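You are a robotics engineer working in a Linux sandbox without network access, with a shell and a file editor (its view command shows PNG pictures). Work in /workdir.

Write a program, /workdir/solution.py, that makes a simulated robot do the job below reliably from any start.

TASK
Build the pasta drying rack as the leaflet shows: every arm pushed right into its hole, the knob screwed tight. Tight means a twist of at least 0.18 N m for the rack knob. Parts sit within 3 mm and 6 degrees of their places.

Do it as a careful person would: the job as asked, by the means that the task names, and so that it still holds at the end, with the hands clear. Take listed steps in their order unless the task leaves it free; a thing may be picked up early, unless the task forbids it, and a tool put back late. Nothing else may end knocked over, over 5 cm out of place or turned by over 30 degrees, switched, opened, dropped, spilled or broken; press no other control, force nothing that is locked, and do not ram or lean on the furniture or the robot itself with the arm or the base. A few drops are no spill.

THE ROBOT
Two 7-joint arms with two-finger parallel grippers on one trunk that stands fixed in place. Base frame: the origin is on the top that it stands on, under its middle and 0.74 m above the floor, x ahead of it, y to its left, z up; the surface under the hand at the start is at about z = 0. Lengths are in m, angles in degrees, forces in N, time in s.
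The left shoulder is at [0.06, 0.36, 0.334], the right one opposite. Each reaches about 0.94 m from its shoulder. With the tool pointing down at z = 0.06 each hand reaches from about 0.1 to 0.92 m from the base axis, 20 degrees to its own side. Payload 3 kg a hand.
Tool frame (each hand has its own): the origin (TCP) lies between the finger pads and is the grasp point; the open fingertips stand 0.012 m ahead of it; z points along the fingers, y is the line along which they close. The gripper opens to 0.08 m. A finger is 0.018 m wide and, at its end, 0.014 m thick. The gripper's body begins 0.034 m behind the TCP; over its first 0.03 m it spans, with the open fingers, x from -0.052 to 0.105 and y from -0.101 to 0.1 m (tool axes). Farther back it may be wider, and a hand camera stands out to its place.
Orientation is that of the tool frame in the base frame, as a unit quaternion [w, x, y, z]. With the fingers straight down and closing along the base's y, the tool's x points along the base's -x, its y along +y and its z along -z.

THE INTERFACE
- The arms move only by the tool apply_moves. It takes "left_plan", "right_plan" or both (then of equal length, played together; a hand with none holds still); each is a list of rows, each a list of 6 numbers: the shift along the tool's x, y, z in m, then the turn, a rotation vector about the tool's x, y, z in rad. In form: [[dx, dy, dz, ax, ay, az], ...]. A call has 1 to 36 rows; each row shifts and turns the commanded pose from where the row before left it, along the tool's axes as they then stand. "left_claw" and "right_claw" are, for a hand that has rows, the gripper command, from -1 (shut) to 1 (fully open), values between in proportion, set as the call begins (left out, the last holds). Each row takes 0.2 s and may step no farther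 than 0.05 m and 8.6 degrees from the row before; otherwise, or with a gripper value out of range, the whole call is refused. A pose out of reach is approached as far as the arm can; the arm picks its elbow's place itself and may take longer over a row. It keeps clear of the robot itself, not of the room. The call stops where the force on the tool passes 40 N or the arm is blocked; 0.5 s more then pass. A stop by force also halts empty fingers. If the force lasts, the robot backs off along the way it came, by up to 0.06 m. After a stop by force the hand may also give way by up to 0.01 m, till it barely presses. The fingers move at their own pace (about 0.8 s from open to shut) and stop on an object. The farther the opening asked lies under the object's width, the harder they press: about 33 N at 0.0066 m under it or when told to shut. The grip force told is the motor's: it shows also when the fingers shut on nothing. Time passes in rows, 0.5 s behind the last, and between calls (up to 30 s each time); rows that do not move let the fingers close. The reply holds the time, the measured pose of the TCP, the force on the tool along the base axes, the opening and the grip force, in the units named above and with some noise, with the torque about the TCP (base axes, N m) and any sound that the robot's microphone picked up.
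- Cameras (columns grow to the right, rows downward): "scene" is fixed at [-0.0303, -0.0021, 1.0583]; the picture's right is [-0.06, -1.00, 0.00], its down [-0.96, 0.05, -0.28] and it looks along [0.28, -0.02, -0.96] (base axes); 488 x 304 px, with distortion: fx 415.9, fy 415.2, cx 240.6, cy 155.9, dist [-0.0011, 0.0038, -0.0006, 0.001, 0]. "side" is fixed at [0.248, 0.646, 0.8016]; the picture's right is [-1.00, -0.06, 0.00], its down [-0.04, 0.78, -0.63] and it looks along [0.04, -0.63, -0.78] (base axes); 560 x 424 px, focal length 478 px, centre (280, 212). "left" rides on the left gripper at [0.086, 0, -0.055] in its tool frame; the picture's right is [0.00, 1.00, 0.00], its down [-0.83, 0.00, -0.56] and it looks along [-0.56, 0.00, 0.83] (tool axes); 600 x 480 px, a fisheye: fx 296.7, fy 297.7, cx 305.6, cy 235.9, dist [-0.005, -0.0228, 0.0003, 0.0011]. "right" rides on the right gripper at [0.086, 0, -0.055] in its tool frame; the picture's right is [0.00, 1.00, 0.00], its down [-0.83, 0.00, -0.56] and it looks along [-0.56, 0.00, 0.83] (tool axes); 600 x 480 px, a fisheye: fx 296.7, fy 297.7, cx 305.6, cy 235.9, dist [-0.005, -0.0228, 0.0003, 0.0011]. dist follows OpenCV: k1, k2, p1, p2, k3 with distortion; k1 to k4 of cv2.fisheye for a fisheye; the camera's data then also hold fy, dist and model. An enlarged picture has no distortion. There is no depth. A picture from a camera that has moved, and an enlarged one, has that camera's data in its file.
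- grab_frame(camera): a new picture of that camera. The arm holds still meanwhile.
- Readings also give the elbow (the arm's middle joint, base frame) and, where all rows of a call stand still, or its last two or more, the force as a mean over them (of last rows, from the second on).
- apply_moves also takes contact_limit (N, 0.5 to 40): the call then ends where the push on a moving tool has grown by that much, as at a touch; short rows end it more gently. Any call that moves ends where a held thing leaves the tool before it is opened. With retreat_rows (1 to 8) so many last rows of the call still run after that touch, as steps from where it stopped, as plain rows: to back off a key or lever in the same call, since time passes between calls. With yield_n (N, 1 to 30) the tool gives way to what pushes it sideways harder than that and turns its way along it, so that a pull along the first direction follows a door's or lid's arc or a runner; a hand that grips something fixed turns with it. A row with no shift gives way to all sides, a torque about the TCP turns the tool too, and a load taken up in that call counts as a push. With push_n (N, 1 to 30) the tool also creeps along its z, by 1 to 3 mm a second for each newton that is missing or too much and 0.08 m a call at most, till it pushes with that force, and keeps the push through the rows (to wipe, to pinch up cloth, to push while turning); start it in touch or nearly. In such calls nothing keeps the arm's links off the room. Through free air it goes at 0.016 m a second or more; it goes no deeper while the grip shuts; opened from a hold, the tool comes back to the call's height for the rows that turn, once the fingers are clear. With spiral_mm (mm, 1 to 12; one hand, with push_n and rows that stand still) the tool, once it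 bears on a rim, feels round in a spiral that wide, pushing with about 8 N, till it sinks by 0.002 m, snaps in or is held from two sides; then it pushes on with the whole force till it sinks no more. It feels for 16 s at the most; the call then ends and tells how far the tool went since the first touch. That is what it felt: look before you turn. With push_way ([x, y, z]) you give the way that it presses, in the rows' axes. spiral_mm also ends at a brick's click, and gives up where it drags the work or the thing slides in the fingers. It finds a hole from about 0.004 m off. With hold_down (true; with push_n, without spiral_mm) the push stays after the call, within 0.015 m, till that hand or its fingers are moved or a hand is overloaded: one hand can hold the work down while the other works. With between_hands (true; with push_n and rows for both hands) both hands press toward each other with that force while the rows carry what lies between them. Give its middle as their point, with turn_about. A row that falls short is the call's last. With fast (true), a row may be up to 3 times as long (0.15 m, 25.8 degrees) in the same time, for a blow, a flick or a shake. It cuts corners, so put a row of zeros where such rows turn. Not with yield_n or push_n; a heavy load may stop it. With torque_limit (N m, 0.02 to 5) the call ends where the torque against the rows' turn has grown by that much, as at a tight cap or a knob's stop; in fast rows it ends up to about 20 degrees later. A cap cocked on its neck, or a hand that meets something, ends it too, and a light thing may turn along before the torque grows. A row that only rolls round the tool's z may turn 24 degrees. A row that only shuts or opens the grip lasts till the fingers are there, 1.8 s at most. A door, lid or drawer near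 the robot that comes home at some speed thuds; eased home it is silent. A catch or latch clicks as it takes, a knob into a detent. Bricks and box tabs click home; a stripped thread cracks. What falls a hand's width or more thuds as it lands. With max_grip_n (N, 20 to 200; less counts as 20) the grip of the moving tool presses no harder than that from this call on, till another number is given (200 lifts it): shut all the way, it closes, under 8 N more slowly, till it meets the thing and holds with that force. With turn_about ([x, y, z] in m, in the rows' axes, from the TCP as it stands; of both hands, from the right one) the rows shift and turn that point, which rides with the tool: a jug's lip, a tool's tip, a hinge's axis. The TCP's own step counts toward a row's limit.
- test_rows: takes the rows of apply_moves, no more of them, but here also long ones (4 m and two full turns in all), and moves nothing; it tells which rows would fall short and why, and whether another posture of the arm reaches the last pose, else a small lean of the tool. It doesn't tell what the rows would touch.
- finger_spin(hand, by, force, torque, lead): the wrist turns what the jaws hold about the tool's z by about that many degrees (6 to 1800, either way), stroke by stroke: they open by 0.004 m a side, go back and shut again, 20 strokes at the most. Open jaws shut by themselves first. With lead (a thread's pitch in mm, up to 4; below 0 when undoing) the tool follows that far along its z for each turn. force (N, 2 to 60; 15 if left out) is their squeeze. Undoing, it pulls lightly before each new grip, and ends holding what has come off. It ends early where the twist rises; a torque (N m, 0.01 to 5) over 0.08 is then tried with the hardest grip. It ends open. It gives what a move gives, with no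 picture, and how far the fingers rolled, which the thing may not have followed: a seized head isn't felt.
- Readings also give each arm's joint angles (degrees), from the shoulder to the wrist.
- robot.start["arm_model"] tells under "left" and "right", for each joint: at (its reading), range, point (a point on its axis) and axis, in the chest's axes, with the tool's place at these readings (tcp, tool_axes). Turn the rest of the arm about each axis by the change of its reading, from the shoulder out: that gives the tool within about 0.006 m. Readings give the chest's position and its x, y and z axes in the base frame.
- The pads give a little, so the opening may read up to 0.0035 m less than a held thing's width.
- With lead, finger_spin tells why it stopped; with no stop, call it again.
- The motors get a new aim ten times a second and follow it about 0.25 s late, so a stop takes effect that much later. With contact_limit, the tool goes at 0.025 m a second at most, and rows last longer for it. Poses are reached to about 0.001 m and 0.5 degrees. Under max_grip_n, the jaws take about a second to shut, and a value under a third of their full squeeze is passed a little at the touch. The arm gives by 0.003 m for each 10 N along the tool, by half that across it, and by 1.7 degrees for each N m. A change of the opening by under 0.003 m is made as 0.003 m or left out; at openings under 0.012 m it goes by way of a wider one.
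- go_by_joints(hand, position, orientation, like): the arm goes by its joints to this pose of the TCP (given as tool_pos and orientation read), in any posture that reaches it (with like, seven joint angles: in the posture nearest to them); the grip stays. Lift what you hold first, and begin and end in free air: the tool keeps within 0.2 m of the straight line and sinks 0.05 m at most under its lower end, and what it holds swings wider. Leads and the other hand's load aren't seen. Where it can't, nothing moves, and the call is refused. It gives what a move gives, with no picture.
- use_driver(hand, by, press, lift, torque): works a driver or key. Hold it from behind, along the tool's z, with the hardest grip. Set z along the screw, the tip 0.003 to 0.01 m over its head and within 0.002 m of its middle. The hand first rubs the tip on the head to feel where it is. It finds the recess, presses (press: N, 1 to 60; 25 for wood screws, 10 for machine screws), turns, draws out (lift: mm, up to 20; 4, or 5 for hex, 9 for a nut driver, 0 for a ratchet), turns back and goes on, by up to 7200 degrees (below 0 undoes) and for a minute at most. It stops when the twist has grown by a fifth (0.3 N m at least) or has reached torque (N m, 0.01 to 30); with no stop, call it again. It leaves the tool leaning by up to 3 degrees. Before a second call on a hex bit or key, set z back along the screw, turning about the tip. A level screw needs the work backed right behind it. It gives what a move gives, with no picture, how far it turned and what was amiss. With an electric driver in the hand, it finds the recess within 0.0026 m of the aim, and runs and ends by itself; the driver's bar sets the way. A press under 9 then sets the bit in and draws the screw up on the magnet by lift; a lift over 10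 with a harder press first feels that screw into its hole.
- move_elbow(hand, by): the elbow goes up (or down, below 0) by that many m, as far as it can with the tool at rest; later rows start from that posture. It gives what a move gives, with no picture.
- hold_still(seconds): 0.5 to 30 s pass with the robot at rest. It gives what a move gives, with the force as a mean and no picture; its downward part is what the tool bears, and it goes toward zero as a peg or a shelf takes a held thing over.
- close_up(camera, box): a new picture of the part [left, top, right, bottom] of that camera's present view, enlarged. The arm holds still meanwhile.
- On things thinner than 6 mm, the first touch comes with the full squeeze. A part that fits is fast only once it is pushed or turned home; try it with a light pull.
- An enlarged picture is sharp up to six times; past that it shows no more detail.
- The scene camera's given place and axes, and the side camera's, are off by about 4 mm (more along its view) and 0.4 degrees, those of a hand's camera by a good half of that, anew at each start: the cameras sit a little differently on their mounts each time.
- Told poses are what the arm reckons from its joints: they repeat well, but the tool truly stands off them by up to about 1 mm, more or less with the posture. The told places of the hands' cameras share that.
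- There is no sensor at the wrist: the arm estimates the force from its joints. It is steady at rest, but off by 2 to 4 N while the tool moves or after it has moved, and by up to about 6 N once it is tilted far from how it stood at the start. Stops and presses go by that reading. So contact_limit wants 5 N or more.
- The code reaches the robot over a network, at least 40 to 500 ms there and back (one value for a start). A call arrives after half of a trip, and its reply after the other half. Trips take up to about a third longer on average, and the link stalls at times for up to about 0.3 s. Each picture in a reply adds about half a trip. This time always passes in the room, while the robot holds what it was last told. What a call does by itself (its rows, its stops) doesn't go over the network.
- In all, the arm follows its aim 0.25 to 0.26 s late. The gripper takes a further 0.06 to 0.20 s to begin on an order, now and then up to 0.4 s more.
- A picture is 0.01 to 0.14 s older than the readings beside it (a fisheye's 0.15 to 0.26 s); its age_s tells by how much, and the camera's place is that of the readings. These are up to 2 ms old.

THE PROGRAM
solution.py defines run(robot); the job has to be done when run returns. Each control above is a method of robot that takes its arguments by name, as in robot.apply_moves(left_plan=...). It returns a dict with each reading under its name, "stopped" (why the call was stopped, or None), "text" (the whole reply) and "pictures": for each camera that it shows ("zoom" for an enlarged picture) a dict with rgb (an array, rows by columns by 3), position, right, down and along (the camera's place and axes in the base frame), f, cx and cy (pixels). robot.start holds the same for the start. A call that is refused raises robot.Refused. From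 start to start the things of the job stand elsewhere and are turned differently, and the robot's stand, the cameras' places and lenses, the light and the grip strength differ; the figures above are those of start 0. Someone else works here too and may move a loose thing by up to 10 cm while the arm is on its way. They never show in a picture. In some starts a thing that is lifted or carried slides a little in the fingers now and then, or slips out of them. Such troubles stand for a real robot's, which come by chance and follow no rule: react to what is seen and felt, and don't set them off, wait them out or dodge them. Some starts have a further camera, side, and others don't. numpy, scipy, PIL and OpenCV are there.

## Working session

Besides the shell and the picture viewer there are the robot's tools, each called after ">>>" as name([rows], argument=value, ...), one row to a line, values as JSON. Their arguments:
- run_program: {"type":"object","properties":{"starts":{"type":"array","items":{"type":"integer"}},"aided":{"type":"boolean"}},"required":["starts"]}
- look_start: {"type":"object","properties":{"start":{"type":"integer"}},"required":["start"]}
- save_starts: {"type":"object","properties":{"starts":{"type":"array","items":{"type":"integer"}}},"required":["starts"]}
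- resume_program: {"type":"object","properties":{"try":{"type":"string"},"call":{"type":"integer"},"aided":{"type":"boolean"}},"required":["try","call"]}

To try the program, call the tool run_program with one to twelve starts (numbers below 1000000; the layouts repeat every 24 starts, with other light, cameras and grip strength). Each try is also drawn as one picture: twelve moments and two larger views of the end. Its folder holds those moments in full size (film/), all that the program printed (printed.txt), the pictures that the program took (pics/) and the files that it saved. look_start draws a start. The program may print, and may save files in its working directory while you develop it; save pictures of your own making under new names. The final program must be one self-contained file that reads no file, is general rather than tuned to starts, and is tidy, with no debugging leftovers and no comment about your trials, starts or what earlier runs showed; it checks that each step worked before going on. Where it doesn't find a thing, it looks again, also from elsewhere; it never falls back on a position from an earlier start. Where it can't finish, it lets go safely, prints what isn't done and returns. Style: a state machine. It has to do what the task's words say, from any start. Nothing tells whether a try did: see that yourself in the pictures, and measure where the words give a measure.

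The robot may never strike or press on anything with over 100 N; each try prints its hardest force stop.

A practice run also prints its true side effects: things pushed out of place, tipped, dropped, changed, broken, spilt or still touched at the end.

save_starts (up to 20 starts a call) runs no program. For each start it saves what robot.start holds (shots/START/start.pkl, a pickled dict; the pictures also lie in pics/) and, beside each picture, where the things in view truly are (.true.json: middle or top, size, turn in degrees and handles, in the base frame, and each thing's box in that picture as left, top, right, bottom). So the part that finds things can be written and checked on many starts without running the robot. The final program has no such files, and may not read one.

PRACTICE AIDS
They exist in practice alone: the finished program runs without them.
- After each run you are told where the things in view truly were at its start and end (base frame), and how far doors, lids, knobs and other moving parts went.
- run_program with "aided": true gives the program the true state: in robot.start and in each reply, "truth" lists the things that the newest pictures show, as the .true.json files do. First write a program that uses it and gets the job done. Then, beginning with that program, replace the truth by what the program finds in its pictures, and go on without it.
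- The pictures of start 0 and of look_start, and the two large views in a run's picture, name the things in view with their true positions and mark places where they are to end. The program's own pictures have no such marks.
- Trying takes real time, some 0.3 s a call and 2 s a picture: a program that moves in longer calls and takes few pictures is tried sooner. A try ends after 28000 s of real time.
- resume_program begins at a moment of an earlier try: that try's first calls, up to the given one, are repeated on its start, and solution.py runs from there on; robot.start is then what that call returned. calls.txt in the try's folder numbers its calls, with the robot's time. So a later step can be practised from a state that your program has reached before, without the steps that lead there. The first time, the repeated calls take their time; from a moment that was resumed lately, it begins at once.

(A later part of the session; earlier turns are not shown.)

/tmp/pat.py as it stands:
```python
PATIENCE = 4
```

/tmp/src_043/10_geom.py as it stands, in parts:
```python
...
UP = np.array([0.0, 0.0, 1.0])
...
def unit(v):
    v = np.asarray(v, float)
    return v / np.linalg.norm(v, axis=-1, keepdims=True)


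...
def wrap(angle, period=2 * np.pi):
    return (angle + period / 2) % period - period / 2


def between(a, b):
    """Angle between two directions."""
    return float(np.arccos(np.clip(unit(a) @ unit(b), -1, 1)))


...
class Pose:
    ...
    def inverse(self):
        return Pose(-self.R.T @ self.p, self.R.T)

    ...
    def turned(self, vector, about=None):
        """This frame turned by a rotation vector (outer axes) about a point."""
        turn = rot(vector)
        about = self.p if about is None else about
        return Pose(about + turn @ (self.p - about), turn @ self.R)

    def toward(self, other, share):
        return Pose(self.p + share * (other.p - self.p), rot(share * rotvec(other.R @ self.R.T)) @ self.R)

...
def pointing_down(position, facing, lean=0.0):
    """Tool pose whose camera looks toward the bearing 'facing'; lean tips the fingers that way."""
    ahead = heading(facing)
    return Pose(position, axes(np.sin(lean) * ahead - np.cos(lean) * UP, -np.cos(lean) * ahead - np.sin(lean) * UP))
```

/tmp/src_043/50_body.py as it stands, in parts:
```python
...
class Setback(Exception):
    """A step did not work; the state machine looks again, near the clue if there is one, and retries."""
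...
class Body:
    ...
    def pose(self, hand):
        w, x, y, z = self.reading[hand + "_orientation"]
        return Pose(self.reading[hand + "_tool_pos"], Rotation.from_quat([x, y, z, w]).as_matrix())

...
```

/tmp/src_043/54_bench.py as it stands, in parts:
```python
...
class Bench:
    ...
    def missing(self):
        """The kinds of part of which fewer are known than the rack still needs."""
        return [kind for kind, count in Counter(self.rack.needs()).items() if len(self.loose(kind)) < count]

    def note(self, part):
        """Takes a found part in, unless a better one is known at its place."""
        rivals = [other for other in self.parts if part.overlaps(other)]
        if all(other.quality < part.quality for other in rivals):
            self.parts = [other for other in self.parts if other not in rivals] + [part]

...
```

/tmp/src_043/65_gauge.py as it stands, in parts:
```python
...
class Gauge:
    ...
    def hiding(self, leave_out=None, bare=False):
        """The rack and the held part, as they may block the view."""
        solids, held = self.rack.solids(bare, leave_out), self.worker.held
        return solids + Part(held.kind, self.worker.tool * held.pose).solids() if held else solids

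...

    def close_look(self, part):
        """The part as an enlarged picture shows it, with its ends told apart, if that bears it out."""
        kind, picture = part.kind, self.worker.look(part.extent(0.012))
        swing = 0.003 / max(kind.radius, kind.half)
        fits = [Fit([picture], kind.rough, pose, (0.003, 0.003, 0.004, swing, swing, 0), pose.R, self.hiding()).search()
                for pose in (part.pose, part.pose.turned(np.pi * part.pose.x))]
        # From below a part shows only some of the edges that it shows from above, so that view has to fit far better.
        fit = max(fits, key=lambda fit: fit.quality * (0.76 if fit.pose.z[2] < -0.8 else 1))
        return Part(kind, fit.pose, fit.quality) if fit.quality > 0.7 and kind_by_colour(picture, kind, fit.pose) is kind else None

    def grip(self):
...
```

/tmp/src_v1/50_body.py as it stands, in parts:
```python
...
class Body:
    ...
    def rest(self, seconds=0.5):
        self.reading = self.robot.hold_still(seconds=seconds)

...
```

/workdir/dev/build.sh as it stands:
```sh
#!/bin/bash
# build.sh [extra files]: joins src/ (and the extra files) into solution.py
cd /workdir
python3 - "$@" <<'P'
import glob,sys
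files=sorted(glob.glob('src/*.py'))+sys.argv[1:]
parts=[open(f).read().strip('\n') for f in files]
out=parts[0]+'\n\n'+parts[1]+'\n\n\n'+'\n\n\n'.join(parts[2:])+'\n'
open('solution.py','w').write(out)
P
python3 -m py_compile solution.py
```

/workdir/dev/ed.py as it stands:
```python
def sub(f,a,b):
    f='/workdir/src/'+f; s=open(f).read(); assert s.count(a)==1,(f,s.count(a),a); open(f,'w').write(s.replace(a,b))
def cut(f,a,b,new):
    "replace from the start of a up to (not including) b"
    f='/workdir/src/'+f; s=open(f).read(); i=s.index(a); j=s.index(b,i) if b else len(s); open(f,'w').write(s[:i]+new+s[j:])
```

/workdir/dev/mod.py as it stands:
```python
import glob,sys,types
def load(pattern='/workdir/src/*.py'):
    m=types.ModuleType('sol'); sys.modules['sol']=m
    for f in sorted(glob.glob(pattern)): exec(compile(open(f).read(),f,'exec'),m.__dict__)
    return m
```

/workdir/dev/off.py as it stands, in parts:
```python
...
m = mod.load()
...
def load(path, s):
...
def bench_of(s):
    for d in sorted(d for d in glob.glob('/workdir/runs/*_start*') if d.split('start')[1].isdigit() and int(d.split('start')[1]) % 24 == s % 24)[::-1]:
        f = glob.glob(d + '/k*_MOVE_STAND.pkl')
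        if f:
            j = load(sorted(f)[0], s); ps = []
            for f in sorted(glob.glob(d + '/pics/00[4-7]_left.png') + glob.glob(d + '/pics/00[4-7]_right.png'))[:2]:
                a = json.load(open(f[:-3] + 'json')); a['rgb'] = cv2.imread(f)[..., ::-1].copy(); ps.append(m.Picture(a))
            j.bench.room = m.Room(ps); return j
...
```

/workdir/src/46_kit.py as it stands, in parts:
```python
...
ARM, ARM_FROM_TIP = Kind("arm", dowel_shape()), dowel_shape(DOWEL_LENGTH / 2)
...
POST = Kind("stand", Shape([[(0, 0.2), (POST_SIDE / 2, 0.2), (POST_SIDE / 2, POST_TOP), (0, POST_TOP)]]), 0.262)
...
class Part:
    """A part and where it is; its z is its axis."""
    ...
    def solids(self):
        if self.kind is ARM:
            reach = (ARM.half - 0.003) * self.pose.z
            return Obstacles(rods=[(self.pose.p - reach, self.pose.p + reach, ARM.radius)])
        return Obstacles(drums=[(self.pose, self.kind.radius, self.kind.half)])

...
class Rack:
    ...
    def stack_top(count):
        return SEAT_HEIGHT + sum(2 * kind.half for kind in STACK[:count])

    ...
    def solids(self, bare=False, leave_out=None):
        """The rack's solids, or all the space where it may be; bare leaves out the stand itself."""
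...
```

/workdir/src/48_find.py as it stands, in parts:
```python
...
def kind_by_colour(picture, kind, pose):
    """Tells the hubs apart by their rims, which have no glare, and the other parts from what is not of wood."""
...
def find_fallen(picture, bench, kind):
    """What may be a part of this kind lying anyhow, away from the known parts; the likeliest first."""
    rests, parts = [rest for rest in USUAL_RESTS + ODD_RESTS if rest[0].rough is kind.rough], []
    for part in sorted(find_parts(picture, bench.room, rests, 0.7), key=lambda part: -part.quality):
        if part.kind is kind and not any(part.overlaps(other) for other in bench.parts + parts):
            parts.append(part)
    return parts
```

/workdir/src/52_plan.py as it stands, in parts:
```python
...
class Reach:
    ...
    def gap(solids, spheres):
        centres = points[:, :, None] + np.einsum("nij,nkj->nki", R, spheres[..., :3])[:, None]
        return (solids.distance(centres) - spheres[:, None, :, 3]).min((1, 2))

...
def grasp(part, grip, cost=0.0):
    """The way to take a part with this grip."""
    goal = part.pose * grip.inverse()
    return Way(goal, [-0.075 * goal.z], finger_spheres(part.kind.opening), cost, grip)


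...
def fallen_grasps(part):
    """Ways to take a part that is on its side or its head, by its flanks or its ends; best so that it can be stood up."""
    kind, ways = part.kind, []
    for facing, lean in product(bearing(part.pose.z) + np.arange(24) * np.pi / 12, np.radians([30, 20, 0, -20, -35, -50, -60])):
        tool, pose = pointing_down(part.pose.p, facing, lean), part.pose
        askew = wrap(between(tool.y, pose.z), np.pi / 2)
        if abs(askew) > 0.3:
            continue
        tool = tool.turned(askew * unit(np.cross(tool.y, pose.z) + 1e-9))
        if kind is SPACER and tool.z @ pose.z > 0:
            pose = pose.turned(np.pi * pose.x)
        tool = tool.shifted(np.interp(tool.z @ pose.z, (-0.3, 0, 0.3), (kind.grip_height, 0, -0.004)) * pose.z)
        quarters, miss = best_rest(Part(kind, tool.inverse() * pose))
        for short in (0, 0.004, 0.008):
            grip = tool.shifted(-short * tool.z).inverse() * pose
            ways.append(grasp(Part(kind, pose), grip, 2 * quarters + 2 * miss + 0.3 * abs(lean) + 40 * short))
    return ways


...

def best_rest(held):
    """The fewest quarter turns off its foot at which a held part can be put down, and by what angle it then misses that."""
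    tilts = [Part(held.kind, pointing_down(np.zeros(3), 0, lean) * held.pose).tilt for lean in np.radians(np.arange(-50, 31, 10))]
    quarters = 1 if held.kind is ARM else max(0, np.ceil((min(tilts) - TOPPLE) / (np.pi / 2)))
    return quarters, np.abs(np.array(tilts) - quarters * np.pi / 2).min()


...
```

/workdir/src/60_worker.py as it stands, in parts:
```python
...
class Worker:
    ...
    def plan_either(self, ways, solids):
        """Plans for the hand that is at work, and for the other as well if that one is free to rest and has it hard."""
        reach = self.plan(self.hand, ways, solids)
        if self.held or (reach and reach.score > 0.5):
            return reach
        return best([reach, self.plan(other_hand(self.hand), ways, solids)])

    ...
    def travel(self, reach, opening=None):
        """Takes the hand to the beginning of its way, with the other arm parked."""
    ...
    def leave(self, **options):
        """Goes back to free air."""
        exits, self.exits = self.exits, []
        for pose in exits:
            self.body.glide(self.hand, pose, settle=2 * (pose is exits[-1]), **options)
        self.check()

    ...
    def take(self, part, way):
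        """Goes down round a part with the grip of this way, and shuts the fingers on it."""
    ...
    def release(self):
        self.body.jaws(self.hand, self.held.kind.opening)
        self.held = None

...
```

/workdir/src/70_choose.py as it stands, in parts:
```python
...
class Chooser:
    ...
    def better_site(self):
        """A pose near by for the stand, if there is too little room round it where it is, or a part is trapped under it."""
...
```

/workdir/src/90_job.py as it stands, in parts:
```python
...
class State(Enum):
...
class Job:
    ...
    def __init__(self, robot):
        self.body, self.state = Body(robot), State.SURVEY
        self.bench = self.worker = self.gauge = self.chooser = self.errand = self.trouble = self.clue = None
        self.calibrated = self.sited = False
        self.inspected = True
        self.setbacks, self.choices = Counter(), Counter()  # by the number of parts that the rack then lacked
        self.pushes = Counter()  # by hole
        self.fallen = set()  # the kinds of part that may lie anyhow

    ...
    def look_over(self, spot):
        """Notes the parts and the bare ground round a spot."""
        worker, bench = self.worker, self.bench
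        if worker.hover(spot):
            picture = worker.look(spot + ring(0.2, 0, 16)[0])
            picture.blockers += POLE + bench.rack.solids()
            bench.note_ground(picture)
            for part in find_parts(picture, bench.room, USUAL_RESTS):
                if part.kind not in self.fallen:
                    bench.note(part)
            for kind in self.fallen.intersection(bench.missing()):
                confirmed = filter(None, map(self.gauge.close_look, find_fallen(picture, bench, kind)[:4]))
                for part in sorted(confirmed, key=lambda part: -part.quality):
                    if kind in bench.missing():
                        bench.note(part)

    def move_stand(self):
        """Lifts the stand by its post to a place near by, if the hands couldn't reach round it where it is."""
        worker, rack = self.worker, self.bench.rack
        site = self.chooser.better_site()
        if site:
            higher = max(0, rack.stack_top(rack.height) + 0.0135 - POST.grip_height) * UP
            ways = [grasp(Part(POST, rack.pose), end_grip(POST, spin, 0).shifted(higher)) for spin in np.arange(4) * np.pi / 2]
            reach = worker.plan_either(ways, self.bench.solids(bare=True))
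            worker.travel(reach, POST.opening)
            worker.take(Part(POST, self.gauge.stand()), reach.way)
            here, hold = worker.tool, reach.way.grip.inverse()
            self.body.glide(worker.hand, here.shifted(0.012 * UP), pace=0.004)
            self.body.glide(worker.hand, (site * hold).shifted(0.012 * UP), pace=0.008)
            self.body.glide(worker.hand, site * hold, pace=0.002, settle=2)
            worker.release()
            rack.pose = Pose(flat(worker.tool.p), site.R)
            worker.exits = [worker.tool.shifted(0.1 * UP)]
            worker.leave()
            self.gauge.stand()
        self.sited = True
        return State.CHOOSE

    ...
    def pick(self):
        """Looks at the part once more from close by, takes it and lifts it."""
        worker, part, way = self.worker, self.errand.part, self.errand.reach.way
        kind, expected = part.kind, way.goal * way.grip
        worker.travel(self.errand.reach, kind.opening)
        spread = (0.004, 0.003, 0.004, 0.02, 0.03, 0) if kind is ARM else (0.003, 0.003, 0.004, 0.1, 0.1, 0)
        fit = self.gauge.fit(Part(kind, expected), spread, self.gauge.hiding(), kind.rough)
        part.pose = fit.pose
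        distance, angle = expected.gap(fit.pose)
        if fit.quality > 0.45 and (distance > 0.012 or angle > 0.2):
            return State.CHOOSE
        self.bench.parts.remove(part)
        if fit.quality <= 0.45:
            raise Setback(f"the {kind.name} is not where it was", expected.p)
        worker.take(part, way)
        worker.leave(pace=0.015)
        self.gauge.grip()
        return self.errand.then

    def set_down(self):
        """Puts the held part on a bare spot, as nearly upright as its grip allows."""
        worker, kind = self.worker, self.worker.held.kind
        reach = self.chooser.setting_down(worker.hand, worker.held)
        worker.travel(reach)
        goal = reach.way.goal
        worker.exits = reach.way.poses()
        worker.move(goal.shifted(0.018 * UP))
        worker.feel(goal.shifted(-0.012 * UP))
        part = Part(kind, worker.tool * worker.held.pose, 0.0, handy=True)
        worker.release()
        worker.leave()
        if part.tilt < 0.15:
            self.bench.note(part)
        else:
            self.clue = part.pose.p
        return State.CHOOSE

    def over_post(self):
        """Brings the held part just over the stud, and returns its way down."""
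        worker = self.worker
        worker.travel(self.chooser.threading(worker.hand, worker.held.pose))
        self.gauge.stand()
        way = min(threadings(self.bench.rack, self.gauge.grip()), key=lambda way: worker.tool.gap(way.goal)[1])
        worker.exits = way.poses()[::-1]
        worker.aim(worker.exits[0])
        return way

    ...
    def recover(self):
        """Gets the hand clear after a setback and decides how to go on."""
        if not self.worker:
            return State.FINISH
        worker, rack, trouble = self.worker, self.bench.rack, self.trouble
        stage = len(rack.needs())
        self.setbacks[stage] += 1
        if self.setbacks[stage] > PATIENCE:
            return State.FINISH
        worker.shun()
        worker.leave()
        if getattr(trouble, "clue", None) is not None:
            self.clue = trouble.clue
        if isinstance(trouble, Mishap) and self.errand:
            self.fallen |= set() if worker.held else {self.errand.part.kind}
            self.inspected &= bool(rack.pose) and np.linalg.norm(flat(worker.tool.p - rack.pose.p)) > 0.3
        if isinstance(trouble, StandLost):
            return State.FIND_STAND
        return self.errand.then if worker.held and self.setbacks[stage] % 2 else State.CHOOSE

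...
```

```bash
cd /workdir && ./py - <<'P'
from ed import *
# carrying the stand
sub('52_plan.py', 'def best_rest(held):', '''def carryings(rack, site):
    """Ways to take the stand by the bare top of its post; they lead to the site and back, so that all of that is in reach."""
    height = max(POST.grip_height, rack.stack_top(rack.height) + 0.0135)
    ways = [grasp(Part(POST, rack.pose), pointing_down(height * UP, spin, lean).inverse(), abs(lean))
            for spin, lean in product(np.arange(4) * np.pi / 2, np.radians([0, -20, 20, -35]))]
    for way in ways:
        way.leads += [np.zeros(3), site.p - rack.pose.p]
    return ways


def best_rest(held):''')
cut('90_job.py', '''        if site:
            higher''', '''            worker.travel(reach, POST.opening)''', '''        if reach := site and worker.plan_either(carryings(rack, site), self.bench.solids(bare=True)):
''')
# squaring up
sub('10_geom.py', '''    def toward(self, other, share):''', '''    def squared(self, own, other):
        """This frame turned by the least that sets a direction of its own along another or at right angles to it."""
        return self.turned(wrap(between(own, other), np.pi / 2) * unit(np.cross(own, other) + 1e-9))

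    def toward(self, other, share):''')
sub('52_plan.py', '''        askew = wrap(between(tool.y, pose.z), np.pi / 2)
        if abs(askew) > 0.3:
            continue
        tool = tool.turned(askew * unit(np.cross(tool.y, pose.z) + 1e-9))
''', '''        if abs(wrap(between(tool.y, pose.z), np.pi / 2)) > 0.3:
            continue
        tool = tool.squared(tool.y, pose.z)
''')
# checking a part where it lies
sub('65_gauge.py', '''    def close_look(self, part):
        """The part as an enlarged picture shows it, with its ends told apart, if that bears it out."""''', '''    def lying(self, kind, pose):
        """Where a loose part truly is, if it lies at about this pose."""
        spread = (0.004, 0.003, 0.004, 0.02, 0.03, 0) if kind is ARM else (0.003, 0.003, 0.004, 0.1, 0.1, 0)
        fit = self.fit(Part(kind, pose), spread, self.hiding(), kind.rough)
        return fit.pose if fit.quality > 0.45 else None

    def close_look(self, part, least):
        """The part as an enlarged picture shows it, with its ends told apart, if it fits that picture at least so well."""''')
sub('65_gauge.py', '''        return Part(kind, fit.pose, fit.quality) if fit.quality > 0.7 and kind_by_colour(picture, kind, fit.pose) is kind else None
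''', '''        sound = fit.quality > least + (1 - fit.seen) / 4 and kind_by_colour(picture, kind, fit.pose) is kind
        return Part(kind, fit.pose, fit.quality) if sound else None
''')
cut('90_job.py', '''        spread = (0.004, 0.003, 0.004, 0.02, 0.03, 0) if kind is ARM''', '''        worker.take(part, way)''', '''        pose = self.gauge.lying(kind, expected)
        if not pose:
            self.bench.parts.remove(part)
            raise Setback(f"the {kind.name} is not where it was", expected.p)
        part.pose = pose
        distance, angle = expected.gap(pose)
        if distance > 0.012 or angle > 0.2:
            return State.CHOOSE
        self.bench.parts.remove(part)
''')
cut('90_job.py', '''        part = Part(kind, worker.tool * worker.held.pose, 0.0, handy=True)''', '''    def over_post(self):''', '''        left = worker.tool * worker.held.pose
        worker.release()
        worker.leave()
        if pose := self.gauge.lying(kind, left.squared(left.z, UP)):
            self.bench.note(Part(kind, pose, 0.0, handy=True))
        else:
            self.clue = left.p
        return State.CHOOSE

''')
sub('90_job.py', '''        """Puts the held part on a bare spot, as nearly upright as its grip allows."""''', '''        """Puts the held part on a bare spot, as nearly upright as its grip allows, and sees how it comes to rest."""''')
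sub('90_job.py', '''        self.fallen = set()  # the kinds of part that may lie anyhow''', '''        self.fallen = Counter()  # the kinds of part that may lie anyhow, and how often they have been missed''')
sub('90_job.py', '''            for kind in self.fallen.intersection(bench.missing()):
                confirmed = filter(None, map(self.gauge.close_look, find_fallen(picture, bench, kind)[:4]))
                for part in sorted(confirmed, key=lambda part: -part.quality):
''', '''            for kind in self.fallen.keys() & bench.missing():
                least = max(0.78 - 0.08 * self.fallen[kind], 0.55)
                confirmed = [self.gauge.close_look(part, least) for part in find_fallen(picture, bench, kind)[:4]]
                for part in sorted(filter(None, confirmed), key=lambda part: -part.quality):
''')
sub('90_job.py', '''            self.fallen |= set() if worker.held else {self.errand.part.kind}''', '''            self.fallen |= Counter([] if worker.held else [self.errand.part.kind])''')
P
sed -n '/def move_stand/,/def over_post/p' src/90_job.py
```

```text
    def move_stand(self):
        """Lifts the stand by its post to a place near by, if the hands couldn't reach round it where it is."""
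        worker, rack = self.worker, self.bench.rack
        site = self.chooser.better_site()
        if reach := site and worker.plan_either(carryings(rack, site), self.bench.solids(bare=True)):
            worker.travel(reach, POST.opening)
            worker.take(Part(POST, self.gauge.stand()), reach.way)
            here, hold = worker.tool, reach.way.grip.inverse()
            self.body.glide(worker.hand, here.shifted(0.012 * UP), pace=0.004)
            self.body.glide(worker.hand, (site * hold).shifted(0.012 * UP), pace=0.008)
            self.body.glide(worker.hand, site * hold, pace=0.002, settle=2)
            worker.release()
            rack.pose = Pose(flat(worker.tool.p), site.R)
            worker.exits = [worker.tool.shifted(0.1 * UP)]
            worker.leave()
            self.gauge.stand()
        self.sited = True
        return State.CHOOSE

    def choose(self):
        """Sees to what is not known or not right yet, and then picks the next step of the leaflet."""
        bench, rack = self.bench, self.bench.rack
        self.choices[len(rack.needs())] += 1
        for wanted, state in ((self.choices[len(rack.needs())] > 6 * PATIENCE, State.FINISH),
                              (rack.pose is None, State.FIND_STAND),
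                              (self.worker.held, State.SET_DOWN),
                              (not self.calibrated, State.CALIBRATE),
                              (not self.inspected, State.INSPECT),
                              (any(self.pushes[hole] < 3 for hole in rack.proud), State.PUSH),
                              (self.clue is not None or bench.missing(), State.SEARCH),
                              (not self.sited, State.MOVE_STAND),
                              (not rack.needs(), State.FINISH if rack.tight else State.TIGHTEN)):
            if wanted:
                return state
        self.errand = self.chooser.next_errand()
        if not self.errand:
            nearest = bench.loose(ARM if rack.open_holes() else STACK[rack.height])[0]
            bench.parts.remove(nearest)
            self.sited = False
            raise Setback(f"the next {nearest.kind.name} can't be reached", nearest.pose.p)
        return State.PICK

    def pick(self):
        """Looks at the part once more from close by, takes it and lifts it."""
        worker, part, way = self.worker, self.errand.part, self.errand.reach.way
        kind, expected = part.kind, way.goal * way.grip
        worker.travel(self.errand.reach, kind.opening)
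        pose = self.gauge.lying(kind, expected)
        if not pose:
            self.bench.parts.remove(part)
            raise Setback(f"the {kind.name} is not where it was", expected.p)
        part.pose = pose
        distance, angle = expected.gap(pose)
        if distance > 0.012 or angle > 0.2:
            return State.CHOOSE
        self.bench.parts.remove(part)
        worker.take(part, way)
        worker.leave(pace=0.015)
        self.gauge.grip()
        return self.errand.then

    def set_down(self):
        """Puts the held part on a bare spot, as nearly upright as its grip allows, and sees how it comes to rest."""
        worker, kind = self.worker, self.worker.held.kind
        reach = self.chooser.setting_down(worker.hand, worker.held)
        worker.travel(reach)
        goal = reach.way.goal
        worker.exits = reach.way.poses()
        worker.move(goal.shifted(0.018 * UP))
        worker.feel(goal.shifted(-0.012 * UP))
        left = worker.tool * worker.held.pose
        worker.release()
        worker.leave()
        if pose := self.gauge.lying(kind, left.squared(left.z, UP)):
            self.bench.note(Part(kind, pose, 0.0, handy=True))
        else:
            self.clue = left.p
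        return State.CHOOSE

    def over_post(self):
```

```bash
cd /workdir && dev/build.sh && cat > /tmp/m15.py <<'P'
from off import *
for s in (14,2,4,7,8,11,13,15,16,17,20,21,22,23):
    j = bench_of(s) if s!=14 else load('/workdir/runs/044_start14/k0093_MOVE_STAND.pkl', 14); w=j.worker; rack=j.bench.rack
    site=j.chooser.better_site()
    r=site and w.plan_either(m.carryings(rack,site), j.bench.solids(bare=True))
    print(s, site and (site.p-rack.pose.p).round(3), r and (r.hand, round(float(r.score),2), round(r.way.cost,2)), flush=True)
P
./py /tmp/m15.py; ./py dev/lint.py | head -20
```

```text
14 [0.137 0.056 0.   ] ('left', 0.56, np.float64(0.35))
2 [0.026 0.014 0.   ] ('right', 0.88, np.float64(0.0))
4 [ 0.025  0.035 -0.   ] ('right', 0.82, np.float64(0.0))
7 [0.061 0.012 0.   ] ('right', 0.75, np.float64(0.0))
8 [0.02  0.011 0.   ] ('right', 0.75, np.float64(0.0))
11 [0.045 0.022 0.   ] ('right', 0.79, np.float64(0.0))
13 [ 0.099  0.033 -0.   ] ('right', 0.63, np.float64(0.0))
15 [0.004 0.033 0.   ] ('right', 0.72, np.float64(0.0))
16 [ 0.059 -0.004  0.   ] ('left', 0.94, np.float64(0.0))
17 [ 0.022 -0.006 -0.   ] ('right', 0.94, np.float64(0.0))
20 [0.024 0.011 0.   ] ('right', 0.88, np.float64(0.0))
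21 [0.008 0.03  0.   ] ('right', 0.86, np.float64(0.0))
22 [0.032 0.012 0.   ] ('left', 0.94, np.float64(0.0))
23 [0.069 0.072 0.   ] ('right', 0.59, np.float64(0.0))
unused local w in finger_spheres 149
unused local upper in _cover_links 171
unused local a2 in _cover_links 171
unused local a4 in _cover_links 171
unused local side in square 532
unused local height in square 532
unused local face in square 532
unused local start in __init__ 543
unused local b in spacer_shape 620
unused local reach in search 679
unused local blur in rate 730
unused local doubt in square_bearing 749
unused local margin in extent 821
unused local height in leaning 1024
unused local tilt in leaning 1024
unused local chest in __init__ 1102
unused local part in round_grasps 1288
unused local shortfalls in round_grasps 1288
unused local grips in arm_grasps 1312
unused local shallower in arm_grasps 1312
```

```bash
cd /workdir && echo "PATIENCE = 5" > /tmp/pat.py && dev/build.sh dev/hook.py /tmp/pat.py
```

```text
(no output)
```

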